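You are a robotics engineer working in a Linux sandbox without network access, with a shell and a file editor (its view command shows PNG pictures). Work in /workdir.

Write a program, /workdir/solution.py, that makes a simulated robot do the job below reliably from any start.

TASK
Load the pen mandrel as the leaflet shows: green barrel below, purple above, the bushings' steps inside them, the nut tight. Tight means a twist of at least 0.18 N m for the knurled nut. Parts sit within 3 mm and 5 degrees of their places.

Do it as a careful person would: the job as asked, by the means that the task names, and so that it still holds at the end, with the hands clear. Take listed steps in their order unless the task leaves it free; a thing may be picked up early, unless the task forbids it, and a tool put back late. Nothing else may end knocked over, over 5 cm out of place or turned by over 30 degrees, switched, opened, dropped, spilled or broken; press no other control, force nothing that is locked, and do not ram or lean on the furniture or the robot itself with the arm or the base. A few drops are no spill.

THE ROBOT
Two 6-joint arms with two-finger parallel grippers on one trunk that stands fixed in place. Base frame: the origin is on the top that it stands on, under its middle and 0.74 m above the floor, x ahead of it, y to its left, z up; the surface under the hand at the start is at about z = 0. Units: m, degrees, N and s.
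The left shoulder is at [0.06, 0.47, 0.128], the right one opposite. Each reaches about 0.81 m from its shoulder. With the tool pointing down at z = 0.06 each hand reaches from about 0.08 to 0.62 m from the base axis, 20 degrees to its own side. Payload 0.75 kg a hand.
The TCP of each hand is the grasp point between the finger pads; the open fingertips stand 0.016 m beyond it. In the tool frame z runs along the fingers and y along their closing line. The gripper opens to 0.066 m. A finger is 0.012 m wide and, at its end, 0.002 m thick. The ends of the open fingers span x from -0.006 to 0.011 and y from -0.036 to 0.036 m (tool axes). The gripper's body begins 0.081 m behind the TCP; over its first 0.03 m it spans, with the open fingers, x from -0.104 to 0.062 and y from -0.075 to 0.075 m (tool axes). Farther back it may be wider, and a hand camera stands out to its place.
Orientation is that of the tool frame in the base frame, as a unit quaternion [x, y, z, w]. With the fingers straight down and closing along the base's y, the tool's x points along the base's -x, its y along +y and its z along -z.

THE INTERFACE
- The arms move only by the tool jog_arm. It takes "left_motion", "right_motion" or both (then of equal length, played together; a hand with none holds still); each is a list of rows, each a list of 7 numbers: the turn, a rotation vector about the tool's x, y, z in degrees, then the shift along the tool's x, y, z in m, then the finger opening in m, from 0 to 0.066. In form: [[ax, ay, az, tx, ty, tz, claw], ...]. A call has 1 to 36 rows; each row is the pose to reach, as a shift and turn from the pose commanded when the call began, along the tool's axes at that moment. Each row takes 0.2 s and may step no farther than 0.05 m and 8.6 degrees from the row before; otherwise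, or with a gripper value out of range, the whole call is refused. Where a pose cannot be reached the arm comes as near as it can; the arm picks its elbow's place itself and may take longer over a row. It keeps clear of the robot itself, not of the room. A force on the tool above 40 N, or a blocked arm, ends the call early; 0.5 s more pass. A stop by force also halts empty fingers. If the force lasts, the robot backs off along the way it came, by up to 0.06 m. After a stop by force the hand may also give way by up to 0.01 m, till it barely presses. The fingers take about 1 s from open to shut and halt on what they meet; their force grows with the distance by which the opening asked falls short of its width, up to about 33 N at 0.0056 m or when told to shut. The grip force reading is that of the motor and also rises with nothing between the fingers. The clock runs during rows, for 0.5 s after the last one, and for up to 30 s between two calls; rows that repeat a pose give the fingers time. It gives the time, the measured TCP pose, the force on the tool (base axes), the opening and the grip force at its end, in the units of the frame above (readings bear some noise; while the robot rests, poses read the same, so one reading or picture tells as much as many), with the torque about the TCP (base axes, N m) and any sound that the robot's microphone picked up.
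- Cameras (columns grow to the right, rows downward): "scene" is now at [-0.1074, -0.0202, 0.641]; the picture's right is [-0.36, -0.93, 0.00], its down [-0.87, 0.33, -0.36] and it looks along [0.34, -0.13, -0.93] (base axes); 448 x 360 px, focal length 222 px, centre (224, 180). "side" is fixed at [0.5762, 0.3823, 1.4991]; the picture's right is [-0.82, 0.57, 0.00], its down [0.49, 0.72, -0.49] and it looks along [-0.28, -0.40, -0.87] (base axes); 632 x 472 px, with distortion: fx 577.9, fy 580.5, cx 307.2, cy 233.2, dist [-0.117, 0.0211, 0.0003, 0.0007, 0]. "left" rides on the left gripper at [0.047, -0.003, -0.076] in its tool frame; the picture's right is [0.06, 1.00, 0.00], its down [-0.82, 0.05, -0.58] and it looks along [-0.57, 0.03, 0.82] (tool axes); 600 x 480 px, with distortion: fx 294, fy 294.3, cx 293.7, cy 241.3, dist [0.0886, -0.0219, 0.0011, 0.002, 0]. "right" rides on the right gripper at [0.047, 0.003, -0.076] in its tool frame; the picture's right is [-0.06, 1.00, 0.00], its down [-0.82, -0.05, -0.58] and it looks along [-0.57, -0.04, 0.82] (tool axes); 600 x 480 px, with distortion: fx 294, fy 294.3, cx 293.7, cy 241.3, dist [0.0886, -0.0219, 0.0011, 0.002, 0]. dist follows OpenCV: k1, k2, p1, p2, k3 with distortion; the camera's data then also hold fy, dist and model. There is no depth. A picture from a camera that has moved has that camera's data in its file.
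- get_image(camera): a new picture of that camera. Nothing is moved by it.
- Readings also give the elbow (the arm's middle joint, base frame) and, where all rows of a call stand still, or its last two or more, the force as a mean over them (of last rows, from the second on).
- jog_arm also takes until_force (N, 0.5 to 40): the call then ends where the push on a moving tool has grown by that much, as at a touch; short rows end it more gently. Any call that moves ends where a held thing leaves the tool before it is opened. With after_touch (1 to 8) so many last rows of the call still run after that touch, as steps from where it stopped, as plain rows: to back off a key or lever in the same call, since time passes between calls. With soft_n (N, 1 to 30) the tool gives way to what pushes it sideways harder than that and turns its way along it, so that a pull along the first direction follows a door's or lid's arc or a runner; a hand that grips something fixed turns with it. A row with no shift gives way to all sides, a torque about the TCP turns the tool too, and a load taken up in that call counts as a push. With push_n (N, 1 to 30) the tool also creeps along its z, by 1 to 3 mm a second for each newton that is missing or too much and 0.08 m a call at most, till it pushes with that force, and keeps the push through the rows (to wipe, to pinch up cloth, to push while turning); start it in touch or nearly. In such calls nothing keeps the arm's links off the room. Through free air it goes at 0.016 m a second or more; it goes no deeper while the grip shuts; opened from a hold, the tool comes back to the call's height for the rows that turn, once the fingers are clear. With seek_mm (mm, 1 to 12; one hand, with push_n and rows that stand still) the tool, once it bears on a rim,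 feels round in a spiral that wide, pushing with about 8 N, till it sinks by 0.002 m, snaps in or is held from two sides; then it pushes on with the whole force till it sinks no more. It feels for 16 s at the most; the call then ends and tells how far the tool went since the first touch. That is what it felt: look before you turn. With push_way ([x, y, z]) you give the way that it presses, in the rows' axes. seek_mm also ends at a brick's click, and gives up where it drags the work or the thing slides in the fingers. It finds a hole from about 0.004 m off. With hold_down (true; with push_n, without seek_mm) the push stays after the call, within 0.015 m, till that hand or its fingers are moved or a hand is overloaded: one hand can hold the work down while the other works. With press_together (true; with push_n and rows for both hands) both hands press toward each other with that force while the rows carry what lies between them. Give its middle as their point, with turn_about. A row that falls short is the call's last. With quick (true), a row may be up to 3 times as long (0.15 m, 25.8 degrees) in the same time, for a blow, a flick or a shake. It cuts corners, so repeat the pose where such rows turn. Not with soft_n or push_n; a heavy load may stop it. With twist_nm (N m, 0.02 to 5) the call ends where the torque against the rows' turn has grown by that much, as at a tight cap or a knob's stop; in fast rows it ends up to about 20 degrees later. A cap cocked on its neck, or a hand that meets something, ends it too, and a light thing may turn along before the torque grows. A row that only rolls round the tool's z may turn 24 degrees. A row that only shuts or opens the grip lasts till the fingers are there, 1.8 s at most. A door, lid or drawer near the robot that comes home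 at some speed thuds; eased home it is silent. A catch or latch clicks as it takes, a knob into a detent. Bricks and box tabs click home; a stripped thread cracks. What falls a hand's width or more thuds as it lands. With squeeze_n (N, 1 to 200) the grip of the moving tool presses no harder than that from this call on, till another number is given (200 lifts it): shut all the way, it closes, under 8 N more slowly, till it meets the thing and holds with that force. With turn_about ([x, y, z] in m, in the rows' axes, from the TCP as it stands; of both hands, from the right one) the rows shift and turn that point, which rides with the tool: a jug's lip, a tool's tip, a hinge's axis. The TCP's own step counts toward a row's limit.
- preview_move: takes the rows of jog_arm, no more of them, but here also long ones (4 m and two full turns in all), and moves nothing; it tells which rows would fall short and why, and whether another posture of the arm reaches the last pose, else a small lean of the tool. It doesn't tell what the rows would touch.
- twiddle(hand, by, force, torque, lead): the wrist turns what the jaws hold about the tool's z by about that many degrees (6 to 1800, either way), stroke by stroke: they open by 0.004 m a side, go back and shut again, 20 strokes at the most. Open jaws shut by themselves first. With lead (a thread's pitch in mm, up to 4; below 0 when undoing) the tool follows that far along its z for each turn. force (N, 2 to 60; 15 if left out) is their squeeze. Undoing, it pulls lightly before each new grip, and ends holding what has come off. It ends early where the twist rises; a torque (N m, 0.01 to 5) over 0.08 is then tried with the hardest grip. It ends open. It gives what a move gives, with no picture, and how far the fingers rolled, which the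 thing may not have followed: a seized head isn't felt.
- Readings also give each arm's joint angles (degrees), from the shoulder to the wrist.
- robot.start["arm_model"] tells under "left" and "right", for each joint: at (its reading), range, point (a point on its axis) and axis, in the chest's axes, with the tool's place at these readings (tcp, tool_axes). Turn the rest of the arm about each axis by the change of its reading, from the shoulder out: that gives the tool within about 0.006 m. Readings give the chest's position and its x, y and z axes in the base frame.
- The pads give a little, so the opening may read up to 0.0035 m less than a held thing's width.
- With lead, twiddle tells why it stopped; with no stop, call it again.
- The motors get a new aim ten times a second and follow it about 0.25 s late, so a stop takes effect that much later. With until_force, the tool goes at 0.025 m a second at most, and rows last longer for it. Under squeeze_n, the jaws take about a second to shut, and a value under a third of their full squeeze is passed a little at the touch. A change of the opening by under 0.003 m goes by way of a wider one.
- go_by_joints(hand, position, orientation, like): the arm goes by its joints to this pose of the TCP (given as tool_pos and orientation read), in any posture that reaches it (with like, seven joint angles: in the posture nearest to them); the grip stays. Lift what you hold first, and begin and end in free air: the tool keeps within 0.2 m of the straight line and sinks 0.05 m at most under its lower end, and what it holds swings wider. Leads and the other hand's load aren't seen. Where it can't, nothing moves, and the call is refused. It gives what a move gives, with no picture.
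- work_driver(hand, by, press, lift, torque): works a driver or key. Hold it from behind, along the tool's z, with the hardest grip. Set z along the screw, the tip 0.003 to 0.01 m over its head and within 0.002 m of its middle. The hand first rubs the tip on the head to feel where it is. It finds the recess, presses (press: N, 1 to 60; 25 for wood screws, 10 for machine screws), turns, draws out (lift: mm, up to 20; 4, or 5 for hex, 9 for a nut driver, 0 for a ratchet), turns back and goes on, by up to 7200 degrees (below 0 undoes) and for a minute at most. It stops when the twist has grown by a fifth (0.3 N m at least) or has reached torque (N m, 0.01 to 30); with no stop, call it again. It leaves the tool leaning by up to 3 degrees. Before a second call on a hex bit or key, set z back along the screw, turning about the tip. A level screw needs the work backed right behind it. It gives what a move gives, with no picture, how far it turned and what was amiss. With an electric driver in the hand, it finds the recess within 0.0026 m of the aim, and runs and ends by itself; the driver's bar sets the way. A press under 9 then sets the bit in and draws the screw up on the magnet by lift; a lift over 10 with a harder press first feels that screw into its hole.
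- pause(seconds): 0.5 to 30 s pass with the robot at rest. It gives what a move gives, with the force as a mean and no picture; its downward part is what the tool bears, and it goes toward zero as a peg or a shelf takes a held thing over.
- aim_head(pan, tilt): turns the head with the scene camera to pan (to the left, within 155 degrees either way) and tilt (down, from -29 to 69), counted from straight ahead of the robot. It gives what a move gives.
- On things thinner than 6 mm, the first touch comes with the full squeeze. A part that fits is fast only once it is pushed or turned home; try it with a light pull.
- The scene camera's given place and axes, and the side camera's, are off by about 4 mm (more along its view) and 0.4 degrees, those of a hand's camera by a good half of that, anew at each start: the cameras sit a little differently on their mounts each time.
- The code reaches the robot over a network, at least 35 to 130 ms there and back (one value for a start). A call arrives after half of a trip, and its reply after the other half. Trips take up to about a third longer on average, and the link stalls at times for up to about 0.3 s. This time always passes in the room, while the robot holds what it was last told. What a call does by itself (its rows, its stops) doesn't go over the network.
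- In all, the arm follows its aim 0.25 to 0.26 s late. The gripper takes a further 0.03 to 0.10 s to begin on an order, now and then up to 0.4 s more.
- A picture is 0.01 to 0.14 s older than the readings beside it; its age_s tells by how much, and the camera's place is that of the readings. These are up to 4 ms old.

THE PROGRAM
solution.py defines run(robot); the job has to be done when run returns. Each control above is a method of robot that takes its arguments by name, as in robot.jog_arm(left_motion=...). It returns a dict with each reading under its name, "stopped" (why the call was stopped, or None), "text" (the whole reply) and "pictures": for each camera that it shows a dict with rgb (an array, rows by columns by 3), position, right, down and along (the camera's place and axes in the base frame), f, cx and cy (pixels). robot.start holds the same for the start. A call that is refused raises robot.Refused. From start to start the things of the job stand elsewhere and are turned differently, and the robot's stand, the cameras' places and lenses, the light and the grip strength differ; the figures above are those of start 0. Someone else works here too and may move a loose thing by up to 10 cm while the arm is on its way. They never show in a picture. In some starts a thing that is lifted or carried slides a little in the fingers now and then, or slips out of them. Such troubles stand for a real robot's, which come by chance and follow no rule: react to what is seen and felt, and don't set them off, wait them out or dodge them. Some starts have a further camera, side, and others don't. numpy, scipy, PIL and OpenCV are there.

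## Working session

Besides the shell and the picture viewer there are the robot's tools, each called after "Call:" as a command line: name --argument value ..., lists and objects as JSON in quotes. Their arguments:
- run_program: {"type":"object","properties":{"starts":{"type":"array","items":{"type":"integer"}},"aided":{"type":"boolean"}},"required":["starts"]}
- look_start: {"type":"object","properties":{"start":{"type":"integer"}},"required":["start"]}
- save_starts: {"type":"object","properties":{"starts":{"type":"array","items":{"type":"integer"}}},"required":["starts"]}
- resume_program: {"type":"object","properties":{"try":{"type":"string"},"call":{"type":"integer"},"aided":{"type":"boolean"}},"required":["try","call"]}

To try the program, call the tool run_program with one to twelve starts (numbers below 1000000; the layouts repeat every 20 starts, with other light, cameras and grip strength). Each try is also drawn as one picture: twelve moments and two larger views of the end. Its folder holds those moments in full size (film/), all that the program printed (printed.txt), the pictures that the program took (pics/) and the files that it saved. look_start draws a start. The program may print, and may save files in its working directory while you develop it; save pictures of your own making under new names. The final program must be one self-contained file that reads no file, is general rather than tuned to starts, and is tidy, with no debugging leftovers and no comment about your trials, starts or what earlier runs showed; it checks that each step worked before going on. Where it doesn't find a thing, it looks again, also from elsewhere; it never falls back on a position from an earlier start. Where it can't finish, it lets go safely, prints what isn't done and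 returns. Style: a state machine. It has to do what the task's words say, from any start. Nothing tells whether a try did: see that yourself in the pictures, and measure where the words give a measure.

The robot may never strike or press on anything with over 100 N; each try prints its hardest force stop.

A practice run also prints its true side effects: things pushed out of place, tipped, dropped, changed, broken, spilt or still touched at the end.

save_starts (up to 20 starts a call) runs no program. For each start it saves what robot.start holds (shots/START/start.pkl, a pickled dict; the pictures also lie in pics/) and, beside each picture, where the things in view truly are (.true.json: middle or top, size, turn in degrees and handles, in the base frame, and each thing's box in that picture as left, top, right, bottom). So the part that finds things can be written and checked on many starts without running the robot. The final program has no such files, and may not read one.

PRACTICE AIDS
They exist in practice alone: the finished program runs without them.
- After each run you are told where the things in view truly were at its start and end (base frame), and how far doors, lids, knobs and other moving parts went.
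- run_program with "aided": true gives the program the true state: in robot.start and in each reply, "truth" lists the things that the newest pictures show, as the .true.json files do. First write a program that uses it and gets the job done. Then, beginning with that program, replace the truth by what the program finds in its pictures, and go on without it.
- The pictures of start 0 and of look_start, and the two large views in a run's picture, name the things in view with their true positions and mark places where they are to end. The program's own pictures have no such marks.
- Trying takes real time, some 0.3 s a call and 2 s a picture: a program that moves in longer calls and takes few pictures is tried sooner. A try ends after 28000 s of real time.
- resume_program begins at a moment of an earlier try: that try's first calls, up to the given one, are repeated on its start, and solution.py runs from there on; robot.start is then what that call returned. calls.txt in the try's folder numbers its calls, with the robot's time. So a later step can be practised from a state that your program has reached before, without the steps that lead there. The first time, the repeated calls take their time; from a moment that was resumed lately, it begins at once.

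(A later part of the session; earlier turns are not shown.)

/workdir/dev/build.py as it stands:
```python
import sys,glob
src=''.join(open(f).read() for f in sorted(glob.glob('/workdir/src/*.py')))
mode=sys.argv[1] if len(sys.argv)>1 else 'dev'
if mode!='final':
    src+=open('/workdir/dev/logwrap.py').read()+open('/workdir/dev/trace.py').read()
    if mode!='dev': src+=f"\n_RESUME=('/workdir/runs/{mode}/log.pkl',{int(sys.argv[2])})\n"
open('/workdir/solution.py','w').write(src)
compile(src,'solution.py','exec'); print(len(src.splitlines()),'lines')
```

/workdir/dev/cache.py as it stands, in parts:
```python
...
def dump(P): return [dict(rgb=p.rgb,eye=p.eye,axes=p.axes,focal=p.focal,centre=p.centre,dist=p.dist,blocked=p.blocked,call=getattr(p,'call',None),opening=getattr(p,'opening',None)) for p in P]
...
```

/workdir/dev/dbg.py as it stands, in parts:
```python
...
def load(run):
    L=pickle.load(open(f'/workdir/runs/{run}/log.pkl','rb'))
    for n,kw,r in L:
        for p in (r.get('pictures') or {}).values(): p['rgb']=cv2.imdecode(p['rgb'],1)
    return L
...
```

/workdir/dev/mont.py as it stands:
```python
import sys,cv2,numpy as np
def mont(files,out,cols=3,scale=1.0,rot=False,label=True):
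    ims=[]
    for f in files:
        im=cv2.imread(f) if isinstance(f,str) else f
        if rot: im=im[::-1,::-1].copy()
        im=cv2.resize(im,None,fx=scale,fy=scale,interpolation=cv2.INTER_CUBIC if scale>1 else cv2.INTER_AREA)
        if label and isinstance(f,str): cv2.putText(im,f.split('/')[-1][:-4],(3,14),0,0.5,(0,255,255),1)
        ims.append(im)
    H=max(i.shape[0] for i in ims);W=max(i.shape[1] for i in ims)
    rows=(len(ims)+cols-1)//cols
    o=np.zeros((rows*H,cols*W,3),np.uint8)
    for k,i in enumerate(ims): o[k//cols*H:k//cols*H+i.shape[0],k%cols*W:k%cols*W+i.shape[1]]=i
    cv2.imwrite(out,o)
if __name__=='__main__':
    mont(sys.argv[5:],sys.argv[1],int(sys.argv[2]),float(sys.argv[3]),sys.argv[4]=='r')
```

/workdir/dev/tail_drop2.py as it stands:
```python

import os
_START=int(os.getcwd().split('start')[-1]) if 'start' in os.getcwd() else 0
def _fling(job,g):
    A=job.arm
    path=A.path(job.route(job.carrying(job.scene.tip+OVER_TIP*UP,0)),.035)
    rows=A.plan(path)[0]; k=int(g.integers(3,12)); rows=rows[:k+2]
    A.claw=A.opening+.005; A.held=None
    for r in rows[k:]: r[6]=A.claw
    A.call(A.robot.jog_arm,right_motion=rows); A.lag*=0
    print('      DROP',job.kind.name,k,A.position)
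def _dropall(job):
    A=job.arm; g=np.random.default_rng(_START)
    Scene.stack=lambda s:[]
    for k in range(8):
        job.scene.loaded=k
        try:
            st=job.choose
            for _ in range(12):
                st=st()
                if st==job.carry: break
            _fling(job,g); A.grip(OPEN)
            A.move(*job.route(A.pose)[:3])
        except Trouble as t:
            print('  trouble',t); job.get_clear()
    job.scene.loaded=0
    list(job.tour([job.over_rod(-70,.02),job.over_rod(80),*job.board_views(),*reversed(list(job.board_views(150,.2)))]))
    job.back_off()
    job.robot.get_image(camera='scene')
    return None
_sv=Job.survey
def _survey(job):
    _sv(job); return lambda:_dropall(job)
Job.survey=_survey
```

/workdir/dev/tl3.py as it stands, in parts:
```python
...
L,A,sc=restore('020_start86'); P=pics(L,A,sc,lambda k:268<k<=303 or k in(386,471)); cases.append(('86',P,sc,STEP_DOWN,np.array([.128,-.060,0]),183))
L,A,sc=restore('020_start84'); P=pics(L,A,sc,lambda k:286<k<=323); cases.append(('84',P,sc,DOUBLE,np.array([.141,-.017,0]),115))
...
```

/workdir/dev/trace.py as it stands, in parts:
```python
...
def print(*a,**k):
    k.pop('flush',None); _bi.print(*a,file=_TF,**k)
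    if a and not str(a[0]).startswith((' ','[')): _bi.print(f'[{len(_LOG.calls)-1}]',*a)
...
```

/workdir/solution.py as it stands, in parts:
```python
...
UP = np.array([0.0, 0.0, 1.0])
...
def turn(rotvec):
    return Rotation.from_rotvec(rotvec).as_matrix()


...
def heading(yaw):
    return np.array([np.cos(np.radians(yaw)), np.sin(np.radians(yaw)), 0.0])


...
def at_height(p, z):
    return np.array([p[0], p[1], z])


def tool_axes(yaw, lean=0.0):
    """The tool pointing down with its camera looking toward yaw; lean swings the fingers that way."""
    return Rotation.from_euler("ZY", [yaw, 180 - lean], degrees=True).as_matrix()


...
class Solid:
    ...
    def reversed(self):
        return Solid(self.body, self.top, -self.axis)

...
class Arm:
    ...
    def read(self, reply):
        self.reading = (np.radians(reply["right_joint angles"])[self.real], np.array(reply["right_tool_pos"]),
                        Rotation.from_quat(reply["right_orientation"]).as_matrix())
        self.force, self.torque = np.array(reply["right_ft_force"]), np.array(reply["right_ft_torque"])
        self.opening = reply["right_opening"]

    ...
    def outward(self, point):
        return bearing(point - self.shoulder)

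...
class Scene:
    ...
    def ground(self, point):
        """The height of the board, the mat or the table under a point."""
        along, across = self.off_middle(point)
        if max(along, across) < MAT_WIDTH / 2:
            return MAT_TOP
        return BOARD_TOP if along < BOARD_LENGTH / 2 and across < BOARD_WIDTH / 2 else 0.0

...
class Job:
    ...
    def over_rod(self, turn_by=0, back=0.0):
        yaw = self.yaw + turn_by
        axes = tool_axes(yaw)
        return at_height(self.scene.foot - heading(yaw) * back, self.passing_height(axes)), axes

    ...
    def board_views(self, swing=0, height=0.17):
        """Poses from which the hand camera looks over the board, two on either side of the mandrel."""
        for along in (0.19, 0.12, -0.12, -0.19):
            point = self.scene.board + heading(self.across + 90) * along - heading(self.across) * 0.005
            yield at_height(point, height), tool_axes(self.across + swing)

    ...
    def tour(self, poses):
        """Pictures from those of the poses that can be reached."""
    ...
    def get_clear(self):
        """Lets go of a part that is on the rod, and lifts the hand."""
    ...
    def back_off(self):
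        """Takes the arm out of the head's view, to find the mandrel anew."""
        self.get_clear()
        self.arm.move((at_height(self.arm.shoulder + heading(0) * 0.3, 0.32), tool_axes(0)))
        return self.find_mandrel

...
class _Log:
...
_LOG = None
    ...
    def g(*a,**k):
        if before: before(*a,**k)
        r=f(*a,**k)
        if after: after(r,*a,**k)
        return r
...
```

Call:
run_program --starts '[200,201,202,203,204,205,206,207]' --aided true

```text
start 200: the program ran to its end; ended at 256 s after 407 calls; force stops 0; side effects: none; picture: runs/030_start200/film.png
truly, at the start (base frame, m): black spacer middle [0.165, -0.12, 0.024], turned 90.0 degrees; end bushing middle [0.165, -0.4, 0.025], turned 90.0 degrees; green pen barrel middle [0.235, -0.37, 0.041], turned 90.0 degrees; double bushing middle [0.165, 0.0, 0.03], turned 90.0 degrees; purple pen barrel middle [0.235, -0.09, 0.036], turned 90.0 degrees; end bushing middle [0.165, -0.06, 0.027], turned 90.0 degrees; black spacer middle [0.165, -0.34, 0.024], turned 90.0 degrees; knurled nut middle [0.2, -0.46, 0.023], turned -90.0 degrees; mandrel leaflet middle [0.423, -0.329, 0.133], turned -91.0 degrees; blue t-shirt middle [0.342, 0.233, 0.031]; red t-shirt middle [0.668, -0.323, 0.031]; mandrel stand middle [0.2, -0.23, 0.126], turned -90.0 degrees; mandrel parts board middle [0.2, -0.23, 0.013], turned -90.0 degrees; folded green t-shirt middle [0.095, 0.195, 0.031], turned -89.0 degrees; folded green t-shirt middle [0.105, 0.199, 0.01], turned -91.0 degrees
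truly, at the end (base frame, m): black spacer middle [0.263, -0.046, 0.023], turned 115.0 degrees; end bushing middle [0.211, -0.334, 0.022], turned 166.0 degrees; green pen barrel middle [0.267, -0.347, 0.024], turned 121.0 degrees; double bushing middle [0.095, -0.134, 0.008], turned 12.0 degrees; purple pen barrel middle [0.264, -0.118, 0.024], turned 66.0 degrees; end bushing middle [0.166, -0.066, 0.034], turned 85.0 degrees; black spacer middle [0.188, -0.324, 0.023], turned 120.0 degrees; knurled nut middle [0.217, -0.44, 0.027], turned -17.0 degrees; mandrel leaflet middle [0.423, -0.329, 0.133], turned -91.0 degrees; blue t-shirt middle [0.342, 0.233, 0.031]; mandrel stand middle [0.2, -0.23, 0.126], turned -90.0 degrees; mandrel parts board middle [0.2, -0.23, 0.013], turned -90.0 degrees; folded green t-shirt middle [0.095, 0.195, 0.031], turned -89.0 degrees; folded green t-shirt middle [0.105, 0.199, 0.01], turned -91.0 degrees; red t-shirt middle [0.668, -0.323, 0.031]

start 201: the program ran to its end; ended at 249 s after 339 calls; force stops 0; side effects: none; picture: runs/030_start201/film.png
truly, at the start (base frame, m): green pen barrel middle [0.235, -0.37, 0.041], turned 90.0 degrees; purple pen barrel middle [0.235, -0.09, 0.036], turned 90.0 degrees; knurled nut middle [0.2, -0.46, 0.023], turned -90.0 degrees; mandrel leaflet middle [0.404, -0.265, 0.133], turned -93.0 degrees; blue t-shirt middle [0.342, 0.233, 0.031]; mandrel stand middle [0.2, -0.23, 0.126], turned -90.0 degrees; mandrel parts board middle [0.2, -0.23, 0.013], turned -90.0 degrees; folded green t-shirt middle [0.095, 0.195, 0.031], turned -89.0 degrees
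truly, at the end (base frame, m): black spacer middle [0.104, -0.227, 0.009], turned 180.0 degrees; green pen barrel middle [0.253, -0.338, 0.024], turned 154.0 degrees; double bushing middle [0.11, -0.069, 0.014], turned 108.0 degrees; purple pen barrel middle [0.292, -0.19, 0.018], turned 83.0 degrees; knurled nut middle [0.256, -0.425, 0.023], turned 13.0 degrees; blue t-shirt middle [0.342, 0.233, 0.031]; mandrel leaflet middle [0.404, -0.265, 0.133], turned -93.0 degrees; mandrel stand middle [0.2, -0.23, 0.126], turned -90.0 degrees; mandrel parts board middle [0.2, -0.23, 0.013], turned -90.0 degrees; folded green t-shirt middle [0.095, 0.195, 0.031], turned -89.0 degrees; red t-shirt middle [0.668, -0.323, 0.031]

start 202: the program ran to its end; ended at 259 s after 354 calls; force stops 0; side effects: none; picture: runs/030_start202/film.png
truly, at the start (base frame, m): black spacer middle [0.165, -0.12, 0.024], turned 90.0 degrees; green pen barrel middle [0.235, -0.37, 0.041], turned 90.0 degrees; purple pen barrel middle [0.235, -0.09, 0.036], turned 90.0 degrees; knurled nut middle [0.2, -0.46, 0.023], turned -90.0 degrees; mandrel leaflet middle [0.419, -0.326, 0.133], turned -93.0 degrees; blue t-shirt middle [0.342, 0.233, 0.031]; red t-shirt middle [0.668, -0.323, 0.031]; mandrel stand middle [0.2, -0.23, 0.126], turned -90.0 degrees; mandrel parts board middle [0.2, -0.23, 0.013], turned -90.0 degrees; folded green t-shirt middle [0.095, 0.195, 0.031], turned -89.0 degrees; folded green t-shirt middle [0.105, 0.199, 0.01], turned -91.0 degrees
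truly, at the end (base frame, m): black spacer middle [0.216, -0.078, 0.023], turned 49.0 degrees; green pen barrel middle [0.311, -0.362, 0.027], turned 95.0 degrees; double bushing middle [0.124, -0.074, 0.022], turned 124.0 degrees; purple pen barrel middle [0.204, -0.136, 0.024], turned 178.0 degrees; end bushing middle [0.233, -0.012, 0.022], turned 81.0 degrees; knurled nut middle [0.307, -0.451, 0.013], turned -115.0 degrees; mandrel leaflet middle [0.42, -0.326, 0.133], turned -92.0 degrees; blue t-shirt middle [0.342, 0.233, 0.031]; mandrel stand middle [0.2, -0.23, 0.126], turned -90.0 degrees; mandrel parts board middle [0.2, -0.23, 0.013], turned -90.0 degrees; red t-shirt middle [0.668, -0.323, 0.031]; folded green t-shirt middle [0.095, 0.195, 0.031], turned -89.0 degrees; folded green t-shirt middle [0.105, 0.199, 0.01], turned -91.0 degrees

start 203: the program ran to its end; ended at 255 s after 323 calls; force stops 0; side effects: none; picture: runs/030_start203/film.png
truly, at the start (base frame, m): green pen barrel middle [0.235, -0.37, 0.041], turned 90.0 degrees; purple pen barrel middle [0.235, -0.09, 0.036], turned 90.0 degrees; knurled nut middle [0.2, -0.46, 0.023], turned -90.0 degrees; mandrel leaflet middle [0.439, -0.282, 0.133], turned -95.0 degrees; blue t-shirt middle [0.342, 0.233, 0.031]; mandrel stand middle [0.2, -0.23, 0.126], turned -90.0 degrees; mandrel parts board middle [0.2, -0.23, 0.013], turned -90.0 degrees; folded green t-shirt middle [0.095, 0.195, 0.031], turned -89.0 degrees
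truly, at the end (base frame, m): end bushing middle [0.319, -0.273, 0.008], turned 74.0 degrees; green pen barrel middle [0.2, -0.35, 0.024], turned 180.0 degrees; double bushing middle [0.124, 0.013, 0.022], turned 26.0 degrees; purple pen barrel middle [0.333, -0.079, 0.01], turned 106.0 degrees; knurled nut middle [0.22, -0.478, 0.027], turned -167.0 degrees; blue t-shirt middle [0.342, 0.233, 0.031]; mandrel leaflet middle [0.439, -0.282, 0.133], turned -95.0 degrees; mandrel stand middle [0.2, -0.23, 0.126], turned -90.0 degrees; mandrel parts board middle [0.2, -0.23, 0.013], turned -90.0 degrees; folded green t-shirt middle [0.095, 0.195, 0.031], turned -89.0 degrees

start 204: the program ran to its end; ended at 273 s after 379 calls; force stops 0; side effects: none; picture: runs/030_start204/film.png
truly, at the start (base frame, m): black spacer middle [0.165, -0.12, 0.024], turned 90.0 degrees; green pen barrel middle [0.235, -0.37, 0.041], turned 90.0 degrees; double bushing middle [0.165, 0.0, 0.03], turned 90.0 degrees; purple pen barrel middle [0.235, -0.09, 0.036], turned 90.0 degrees; end bushing middle [0.165, -0.06, 0.027], turned 90.0 degrees; black spacer middle [0.165, -0.34, 0.024], turned 90.0 degrees; knurled nut middle [0.2, -0.46, 0.023], turned -90.0 degrees; mandrel leaflet middle [0.424, -0.329, 0.133], turned -98.0 degrees; blue t-shirt middle [0.342, 0.233, 0.031]; red t-shirt middle [0.668, -0.323, 0.031]; mandrel stand middle [0.2, -0.23, 0.126], turned -90.0 degrees; mandrel parts board middle [0.2, -0.23, 0.013], turned -90.0 degrees; folded green t-shirt middle [0.095, 0.195, 0.031], turned -89.0 degrees; folded green t-shirt middle [0.105, 0.199, 0.01], turned -91.0 degrees
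truly, at the end (base frame, m): black spacer middle [0.165, -0.121, 0.024], turned 89.0 degrees; end bushing middle [0.303, -0.416, 0.008], turned -20.0 degrees; green pen barrel middle [0.228, -0.335, 0.024], turned -167.0 degrees; double bushing middle [0.152, -0.153, 0.022], turned -87.0 degrees; purple pen barrel middle [0.251, -0.135, 0.024], turned 21.0 degrees; end bushing middle [0.161, -0.084, 0.025], turned 77.0 degrees; black spacer middle [0.319, -0.286, 0.009], turned -9.0 degrees; knurled nut middle [0.217, -0.462, 0.023], turned -94.0 degrees; mandrel leaflet middle [0.424, -0.329, 0.133], turned -98.0 degrees; blue t-shirt middle [0.342, 0.233, 0.031]; mandrel stand middle [0.2, -0.23, 0.126], turned -90.0 degrees; mandrel parts board middle [0.2, -0.23, 0.013], turned -90.0 degrees; folded green t-shirt middle [0.095, 0.195, 0.031], turned -89.0 degrees; folded green t-shirt middle [0.105, 0.199, 0.01], turned -91.0 degrees; red t-shirt middle [0.668, -0.323, 0.031]

start 205: the program ran to its end; ended at 272 s after 437 calls; force stops 0; side effects: none; picture: runs/030_start205/film.png
truly, at the start (base frame, m): black spacer middle [0.165, -0.12, 0.024], turned 90.0 degrees; end bushing middle [0.165, -0.4, 0.025], turned 90.0 degrees; green pen barrel middle [0.235, -0.37, 0.041], turned 90.0 degrees; double bushing middle [0.165, 0.0, 0.03], turned 90.0 degrees; purple pen barrel middle [0.235, -0.09, 0.036], turned 90.0 degrees; end bushing middle [0.165, -0.06, 0.027], turned 90.0 degrees; black spacer middle [0.165, -0.34, 0.024], turned 90.0 degrees; knurled nut middle [0.2, -0.46, 0.023], turned -90.0 degrees; mandrel leaflet middle [0.429, -0.304, 0.133], turned -82.0 degrees; blue t-shirt middle [0.342, 0.233, 0.031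]; red t-shirt middle [0.668, -0.323, 0.031]; mandrel stand middle [0.2, -0.23, 0.126], turned -90.0 degrees; mandrel parts board middle [0.2, -0.23, 0.013], turned -90.0 degrees; folded green t-shirt middle [0.095, 0.195, 0.031], turned -89.0 degrees; folded green t-shirt middle [0.105, 0.199, 0.01], turned -91.0 degrees
truly, at the end (base frame, m): black spacer middle [0.143, 0.092, 0.01], turned 172.0 degrees; end bushing middle [0.217, -0.317, 0.022], turned 53.0 degrees; green pen barrel middle [0.32, -0.346, 0.01], turned -150.0 degrees; double bushing middle [0.092, 0.047, 0.008], turned 158.0 degrees; purple pen barrel middle [0.195, -0.09, 0.024], turned 71.0 degrees; end bushing middle [0.192, -0.111, 0.022], turned 78.0 degrees; black spacer middle [0.165, -0.339, 0.024], turned 96.0 degrees; knurled nut middle [0.213, -0.463, 0.023], turned -104.0 degrees; mandrel leaflet middle [0.429, -0.304, 0.133], turned -82.0 degrees; blue t-shirt middle [0.342, 0.233, 0.031]; mandrel stand middle [0.2, -0.23, 0.126], turned -90.0 degrees; mandrel parts board middle [0.2, -0.23, 0.013], turned -90.0 degrees; folded green t-shirt middle [0.095, 0.197, 0.031], turned -88.0 degrees; folded green t-shirt middle [0.105, 0.199, 0.01], turned -91.0 degrees; red t-shirt middle [0.668, -0.323, 0.031]

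start 206: the program ran to its end; ended at 259 s after 302 calls; force stops 0; side effects: none; picture: runs/030_start206/film.png
truly, at the start (base frame, m): black spacer middle [0.165, -0.12, 0.024], turned 90.0 degrees; green pen barrel middle [0.235, -0.37, 0.041], turned 90.0 degrees; double bushing middle [0.165, 0.0, 0.03], turned 90.0 degrees; purple pen barrel middle [0.235, -0.09, 0.036], turned 90.0 degrees; black spacer middle [0.165, -0.34, 0.024], turned 90.0 degrees; knurled nut middle [0.2, -0.46, 0.023], turned -90.0 degrees; mandrel leaflet middle [0.436, -0.315, 0.133], turned -97.0 degrees; blue t-shirt middle [0.342, 0.233, 0.031]; red t-shirt middle [0.668, -0.323, 0.031]; mandrel stand middle [0.2, -0.23, 0.126], turned -90.0 degrees; mandrel parts board middle [0.2, -0.23, 0.013], turned -90.0 degrees; folded green t-shirt middle [0.095, 0.195, 0.031], turned -89.0 degrees; folded green t-shirt middle [0.105, 0.199, 0.01], turned -91.0 degrees
truly, at the end (base frame, m): black spacer middle [0.155, -0.086, 0.024], turned -55.0 degrees; green pen barrel middle [0.212, -0.321, 0.024], turned -179.0 degrees; double bushing middle [0.096, -0.039, 0.008], turned 39.0 degrees; purple pen barrel middle [0.24, -0.137, 0.024], turned -11.0 degrees; end bushing middle [0.204, -0.153, 0.022], turned 111.0 degrees; black spacer middle [0.164, -0.293, 0.025], turned 154.0 degrees; knurled nut middle [0.222, -0.459, 0.023], turned -86.0 degrees; mandrel leaflet middle [0.436, -0.315, 0.133], turned -97.0 degrees; blue t-shirt middle [0.342, 0.233, 0.031]; mandrel stand middle [0.2, -0.23, 0.126], turned -90.0 degrees; mandrel parts board middle [0.2, -0.23, 0.013], turned -90.0 degrees; red t-shirt middle [0.668, -0.323, 0.031]; folded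 green t-shirt middle [0.095, 0.195, 0.031], turned -89.0 degrees; folded green t-shirt middle [0.105, 0.199, 0.01], turned -91.0 degrees

start 207: the program ran to its end; ended at 258 s after 310 calls; force stops 0; side effects: none; picture: runs/030_start207/film.png
truly, at the start (base frame, m): black spacer middle [0.165, -0.12, 0.024], turned 90.0 degrees; green pen barrel middle [0.235, -0.37, 0.041], turned 90.0 degrees; purple pen barrel middle [0.235, -0.09, 0.036], turned 90.0 degrees; black spacer middle [0.165, -0.34, 0.024], turned 90.0 degrees; knurled nut middle [0.2, -0.46, 0.023], turned -90.0 degrees; mandrel leaflet middle [0.419, -0.269, 0.133], turned -91.0 degrees; blue t-shirt middle [0.342, 0.233, 0.031]; mandrel stand middle [0.2, -0.23, 0.126], turned -90.0 degrees; mandrel parts board middle [0.2, -0.23, 0.013], turned -90.0 degrees; folded green t-shirt middle [0.095, 0.195, 0.031], turned -89.0 degrees
truly, at the end (base frame, m): black spacer middle [0.173, -0.137, 0.024], turned 83.0 degrees; green pen barrel middle [0.264, -0.384, 0.024], turned 63.0 degrees; double bushing middle [0.098, -0.068, 0.008], turned 120.0 degrees; purple pen barrel middle [0.221, -0.149, 0.036], turned 95.0 degrees; knurled nut middle [0.269, -0.46, 0.023], turned -95.0 degrees; blue t-shirt middle [0.342, 0.233, 0.031]; mandrel leaflet middle [0.419, -0.269, 0.133], turned -91.0 degrees; mandrel stand middle [0.2, -0.23, 0.126], turned -90.0 degrees; mandrel parts board middle [0.2, -0.23, 0.013], turned -90.0 degrees; red t-shirt middle [0.668, -0.323, 0.031]; folded green t-shirt middle [0.095, 0.195, 0.031], turned -89.0 degrees
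```

```bash
cd /workdir/dev; nproc; free -g | head -2; cat > land.py <<'E'
import sys,glob,pickle,numpy as np
for d in sorted(glob.glob(f'/workdir/runs/{sys.argv[1]}_start*')):
    L=pickle.load(open(d+'/log.pkl','rb'))
    last=max(k for k,(n,kw,r) in enumerate(L) if 'squeeze_n' in kw)
    seen={}
    for n,kw,r in L[last+5:]:
        if n!='get_image': continue
        for t in r.get('truth') or []:
            if any(w in t['name'] for w in('spacer','bushing','barrel','nut')):
                key=[k for k in seen if k[0]==t['name'] and np.linalg.norm(np.array(k[1])-t['centre'])<.012]
                seen[key[0] if key else (t['name'],tuple(t['centre']))]=t
    print(d[-3:],len(seen),'; '.join(f"{t['name'][:3]} {t['centre']} t{t.get('tilt')}" for t in sorted(seen.values(),key=lambda t:t['centre'][1])))
E
python land.py 030; grep -h "trouble" ../runs/030_*/trace.txt
```

```text
2
               total        used        free      shared  buff/cache   available
Mem:               3           0           3           0           0           3
200 8 knu [0.217, -0.44, 0.027] t90; gre [0.267, -0.347, 0.024] t90; end [0.211, -0.334, 0.022] t90; bla [0.188, -0.324, 0.023] t90; dou [0.095, -0.134, 0.008] t90; pur [0.264, -0.118, 0.024] t90; end [0.166, -0.066, 0.034] t180; bla [0.263, -0.046, 0.023] t90
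201 8 knu [0.256, -0.425, 0.023] t180; gre [0.253, -0.338, 0.024] t90; end [0.222, -0.314, 0.022] t90; bla [0.234, -0.295, 0.026] t0; bla [0.104, -0.227, 0.009] t90; pur [0.292, -0.19, 0.018] t60; end [0.157, -0.1, 0.022] t90; dou [0.11, -0.069, 0.014] t141
202 8 knu [0.307, -0.451, 0.013] t90; end [0.222, -0.385, 0.025] t180; gre [0.311, -0.362, 0.027] t180; bla [0.166, -0.34, 0.024] t0; pur [0.204, -0.136, 0.024] t90; bla [0.216, -0.078, 0.023] t90; dou [0.124, -0.074, 0.022] t90; end [0.233, -0.012, 0.022] t90
203 8 knu [0.22, -0.478, 0.027] t90; gre [0.2, -0.35, 0.024] t90; bla [0.161, -0.342, 0.028] t34; end [0.319, -0.273, 0.008] t90; bla [0.221, -0.094, 0.023] t90; pur [0.333, -0.079, 0.01] t90; end [0.163, -0.066, 0.034] t180; dou [0.124, 0.013, 0.022] t90
204 8 knu [0.217, -0.462, 0.023] t0; end [0.303, -0.416, 0.008] t90; gre [0.228, -0.335, 0.024] t90; bla [0.319, -0.286, 0.009] t90; dou [0.152, -0.153, 0.022] t90; pur [0.251, -0.135, 0.024] t90; bla [0.165, -0.121, 0.024] t0; end [0.161, -0.084, 0.025] t180
205 8 knu [0.213, -0.463, 0.023] t0; gre [0.32, -0.346, 0.01] t90; bla [0.165, -0.339, 0.024] t0; end [0.217, -0.317, 0.022] t90; end [0.192, -0.111, 0.022] t90; pur [0.195, -0.09, 0.024] t90; dou [0.092, 0.047, 0.008] t90; bla [0.143, 0.092, 0.01] t0
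206 8 knu [0.222, -0.459, 0.023] t0; gre [0.212, -0.321, 0.024] t88; end [0.262, -0.311, 0.022] t90; bla [0.164, -0.293, 0.025] t90; end [0.204, -0.153, 0.022] t90; pur [0.24, -0.137, 0.024] t90; bla [0.155, -0.086, 0.024] t180; dou [0.096, -0.039, 0.008] t90
207 8 knu [0.269, -0.46, 0.023] t180; gre [0.264, -0.384, 0.024] t90; end [0.19, -0.37, 0.022] t90; bla [0.198, -0.342, 0.023] t90; pur [0.221, -0.149, 0.036] t0; bla [0.173, -0.137, 0.024] t0; end [0.178, -0.097, 0.022] t90; dou [0.098, -0.068, 0.008] t90
```

```bash
cd /workdir/dev && cat replay.py thlib.py; sed -n 30,60p dbg.py
```

```text
from dbg import *
class Done(Exception): pass
class Replay:
    """Feeds logged replies; skips calls whose names differ (previews)."""
    class Refused(Exception): pass
    def __init__(s,L): s.L=L; s.start=L[0][2]; s.k=0
    def __getattr__(s,name):
        def call(**kw):
            s.k+=1
            if s.k>=len(s.L): raise Done()
            n,_,r=s.L[s.k]; assert n==name,(s.k,n,name)
            return r
        return call
def surveyed(run):
    L=load(run); R=Replay(L); job=Job(R); got={}
    import dbg
    g=Job.survey.__globals__; fp=g['find_parts']
    def spy(P,sc,kinds,**k): got['P']=P; return fp(P,sc,kinds)
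    g['find_parts']=spy
    try: job.find_mandrel(); job.survey()
    finally: g['find_parts']=fp
    return job,got['P'],L
# which holds are clear, for the cases of a run (no reach check)
from tl2 import *
def job_of(run,loaded):
    L,A,sc=restore(run); r=Fake(); r.start=L[0][2]; j=Job(r); j.arm=A; j.scene=sc; sc.loaded=loaded; off=(sc.foot-[.2,-.23,0])*[1,1,0]
    pos=[(.165,-.34),(.165,-.4),(.235,-.37),(.165,0),(.235,-.09),(.165,-.06),(.165,-.12),(.2,-.46)]
    S=[Sighting({k:.7},{k:standing(k,np.array([*p,0])+off,sc)}) for k,p in zip(ORDER,pos)]
    j.homes=[(k,s.likeliest.foot) for k,s in zip(ORDER,S)]; j.loose=S[loaded:]; return j,off
def show(j,n=5):
    so=j.part.solid[j.kind]; j.arm.claw=2*so.body.radius+.011 if so.lies else OPEN; o=[]
    for cost,j.hold in (j.lying_holds(so) if so.lies else j.standing_holds()):
        gap=min(j.clearance(j.grasp(l),j.part) for l in (0,.05,.12)); o.append((round(cost+max(0,.015-gap)*1e3+100*(gap<0),1),j.hold[:2],round(gap*1e3,1)))
    print(j.kind.name,[(float(a),b,float(c)) for a,b,c in sorted(o)[:n]])
    L=load(run); r=Fake(); r.start=L[0][2]; A=Arm(r); A.find_fingers(A.picture(r.start['pictures']['right'])); P=[]
    for k,(n,kw,rep) in enumerate(L):
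        if 'right_tool_pos' in rep: A.read(rep)
        if n=='get_image' and 'right' in rep['pictures']: P.append(A.picture(rep['pictures']['right'])); P[-1].call=k; P[-1].opening=A.opening
    return L,A,P
def survey_of(run):
    out,b,y,f=pickle.load(open(f'/workdir/runs/{run}/survey.pkl','rb')); sc=Scene(b,y,f); P=[]
    for d in out:
        p=Picture(dict(rgb=d['rgb'],position=d['eye'],right=d['axes'][:,0],down=d['axes'][:,1],along=d['axes'][:,2],f=d['focal'][0],fy=d['focal'][1],cx=d['centre'][0],cy=d['centre'][1],dist=d['dist']))
        p.blocked=d['blocked']; p.balance(sc.board_points()); P.append(p)
    return P,sc
def topic(d):
    p=Picture(dict(rgb=d['rgb'],position=d['eye'],right=d['axes'][:,0],down=d['axes'][:,1],along=d['axes'][:,2],f=d['focal'][0],fy=d['focal'][1],cx=d['centre'][0],cy=d['centre'][1],dist=d['dist']))
    p.blocked=d['blocked']; return p
```

```bash
cd /workdir/dev && python - <<'E'
from dbg import *
L=load('030_start201')
ims=[(k,r['pictures']['right']['rgb']) for k,(n,kw,r) in enumerate(L) if n=='get_image' and 'right' in r['pictures']][-10:]
sel=ims[:1]+ims[2:]
rows=[np.hstack([cv2.putText(cv2.resize((255*(im[::-1,::-1,::-1]/255.)**.75).astype(np.uint8),(560,448)),str(k),(5,20),0,.7,(255,255,255),2) for k,im in sel[i:i+3]]) for i in (0,3,6)]
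cv2.imwrite('/workdir/view/a.jpg',np.vstack(rows))
E
```

```text
(no output)
```

View /workdir/view/a.jpg

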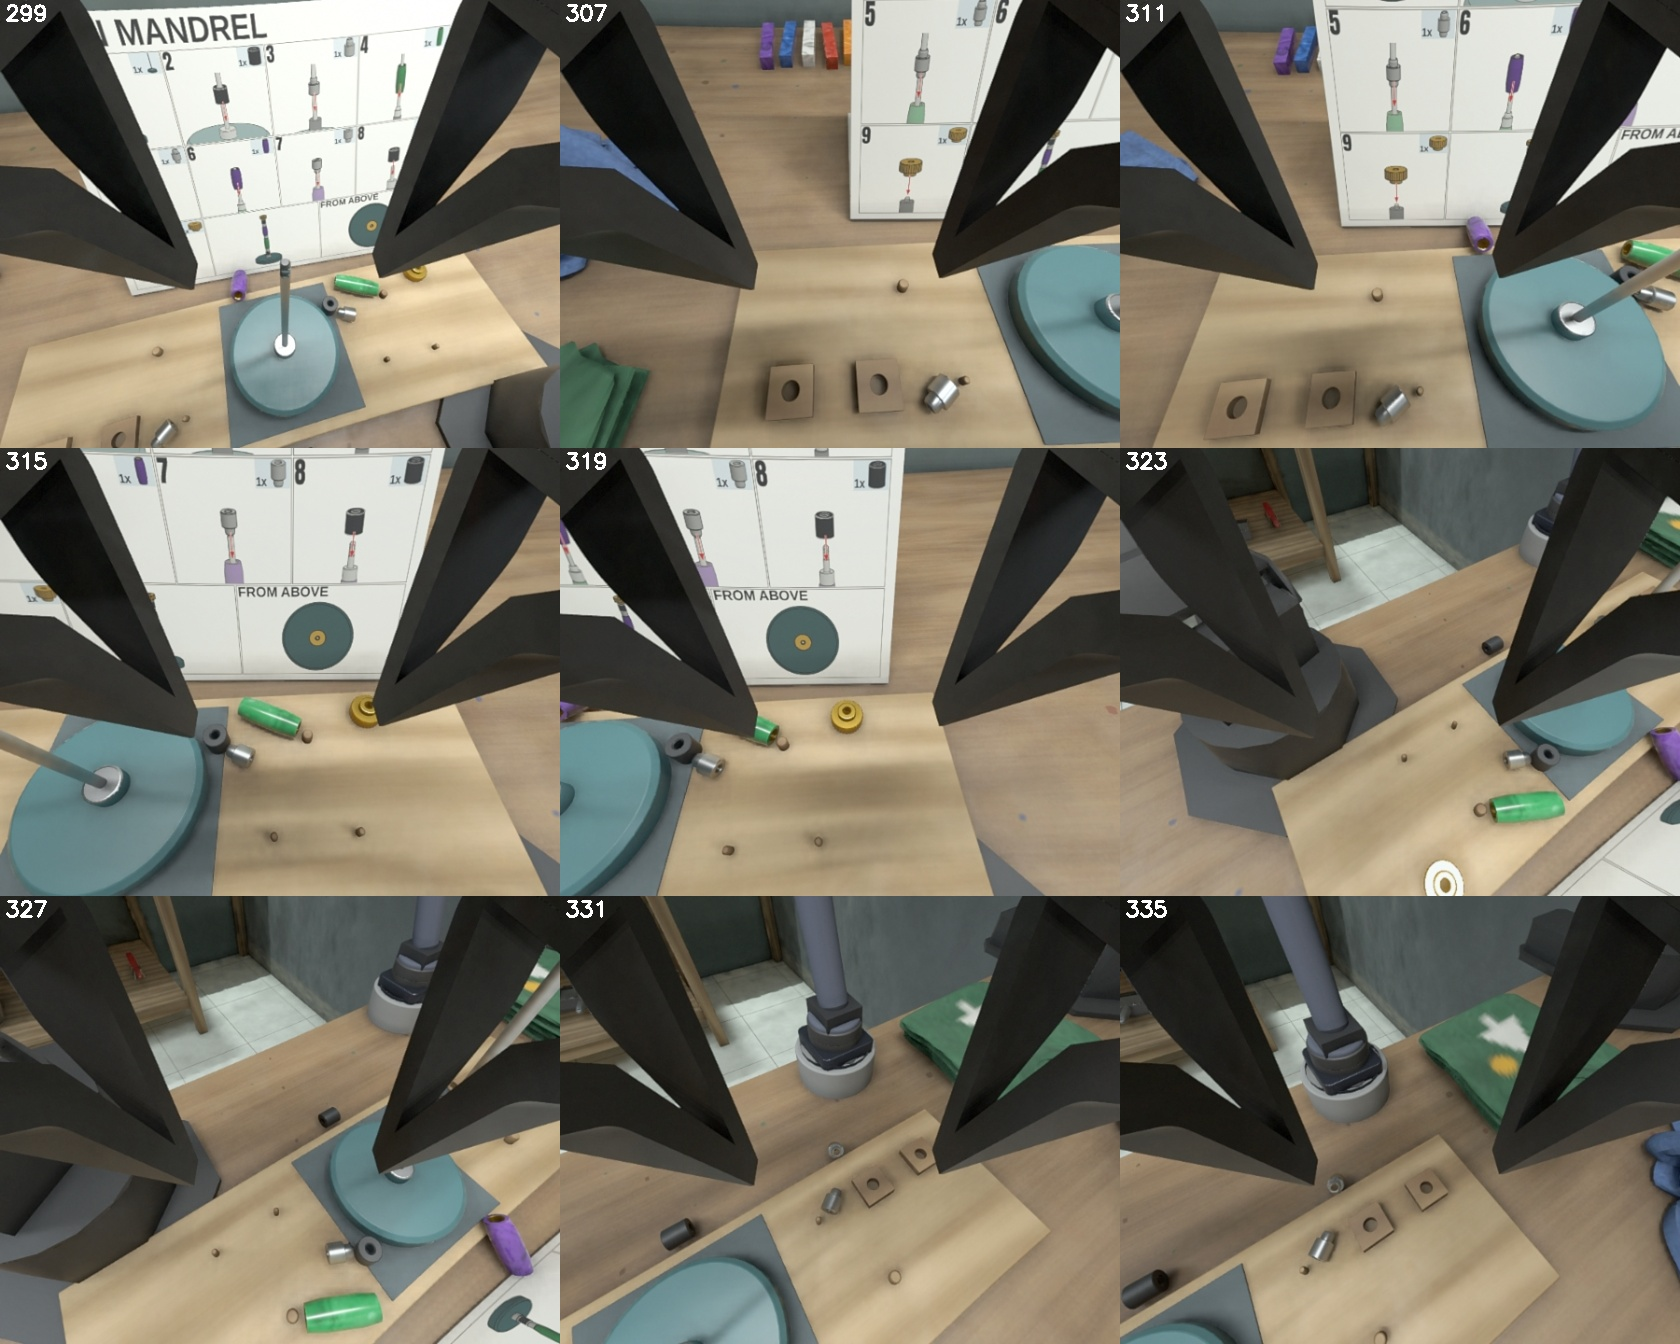

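```bash
cd /workdir && python - <<'E'
import pickle
L=pickle.load(open('runs/030_start201/log.pkl','rb'))
print([t for t in L[299][2]['truth'] if 'purple' in t['name'] or 'leaf' in t['name']])
s=open('dev/tail_drop2.py').read()
a=s.index("    list(job.tour("); b=s.index("    job.back_off()")
s=s[:a]+'''    def pack(p): return dict(rgb=cv2.imencode('.png',p.rgb)[1],eye=p.eye,axes=p.axes,focal=p.focal,centre=p.centre,dist=p.dist,blocked=np.packbits(p.blocked))
    k0=len(_LOG.calls)
    far=[pack(p) for p in job.tour([job.over_rod(-70,.02),job.over_rod(80),*job.board_views(),*reversed(list(job.board_views(150,.2)))])]
    seen={}
    for n,kw,r in _LOG.calls[k0:]:
        for t in (r.get('truth') or []) if n=='get_image' else []:
            if any(w in t['name'] for w in('spacer','bushing','barrel','nut')):
                key=[k for k in seen if k[0]==t['name'] and np.linalg.norm(np.array(k[1])-t['centre'])<.012]
                seen[key[0] if key else (t['name'],tuple(t['centre']))]=t
    sc=job.scene; R=turn([0,0,np.radians(sc.yaw-90)]); out=[]
    for t in sorted(seen.values(),key=lambda t:-t['centre'][1]):
        p=at_height(sc.board,0)+R@(np.array(t['centre'])-[.2,-.23,0]); q=at_height(p,sc.ground(p)+.009)+[*g.normal(0,.003,2),0]; V={}
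        for sw in range(-135,136,45):
            yaw=A.outward(q)+sw
            try:
                for pic in job.tour([(q-heading(yaw)*.04+.06*UP,tool_axes(yaw,15))]): V[sw]=pack(pic)
            except Trouble as e: print('  trouble',e); job.get_clear()
        out.append((t,p,V))
    _pickle.dump(dict(scene=(sc.board,sc.yaw,sc.foot),far=far,parts=out,start=_LOG.calls[0][2],errors=A.errors),open('set.pkl','wb'))
    for n,kw,r in _LOG.calls[1:]: r.pop('pictures',None)
'''+s[b:]
open('dev/tail_set.py','w').write(s)
E
python dev/build.py dev && cat dev/tail_set.py >> solution.py
```

```text
[{'name': 'purple pen barrel', 'centre': [0.292, -0.19, 0.018], 'size': [0.021, 0.02, 0.044], 'yaw': 83.0, 'tilt': 60, 'foot_top_z': [-0.001, 0.038]}, {'name': 'mandrel leaflet', 'centre': [0.404, -0.265, 0.133], 'size': [0.42, 0.193, 0.265], 'yaw': -93.0, 'tilt': 0, 'foot_top_z': [0.0, 0.265]}]
1782 lines
```

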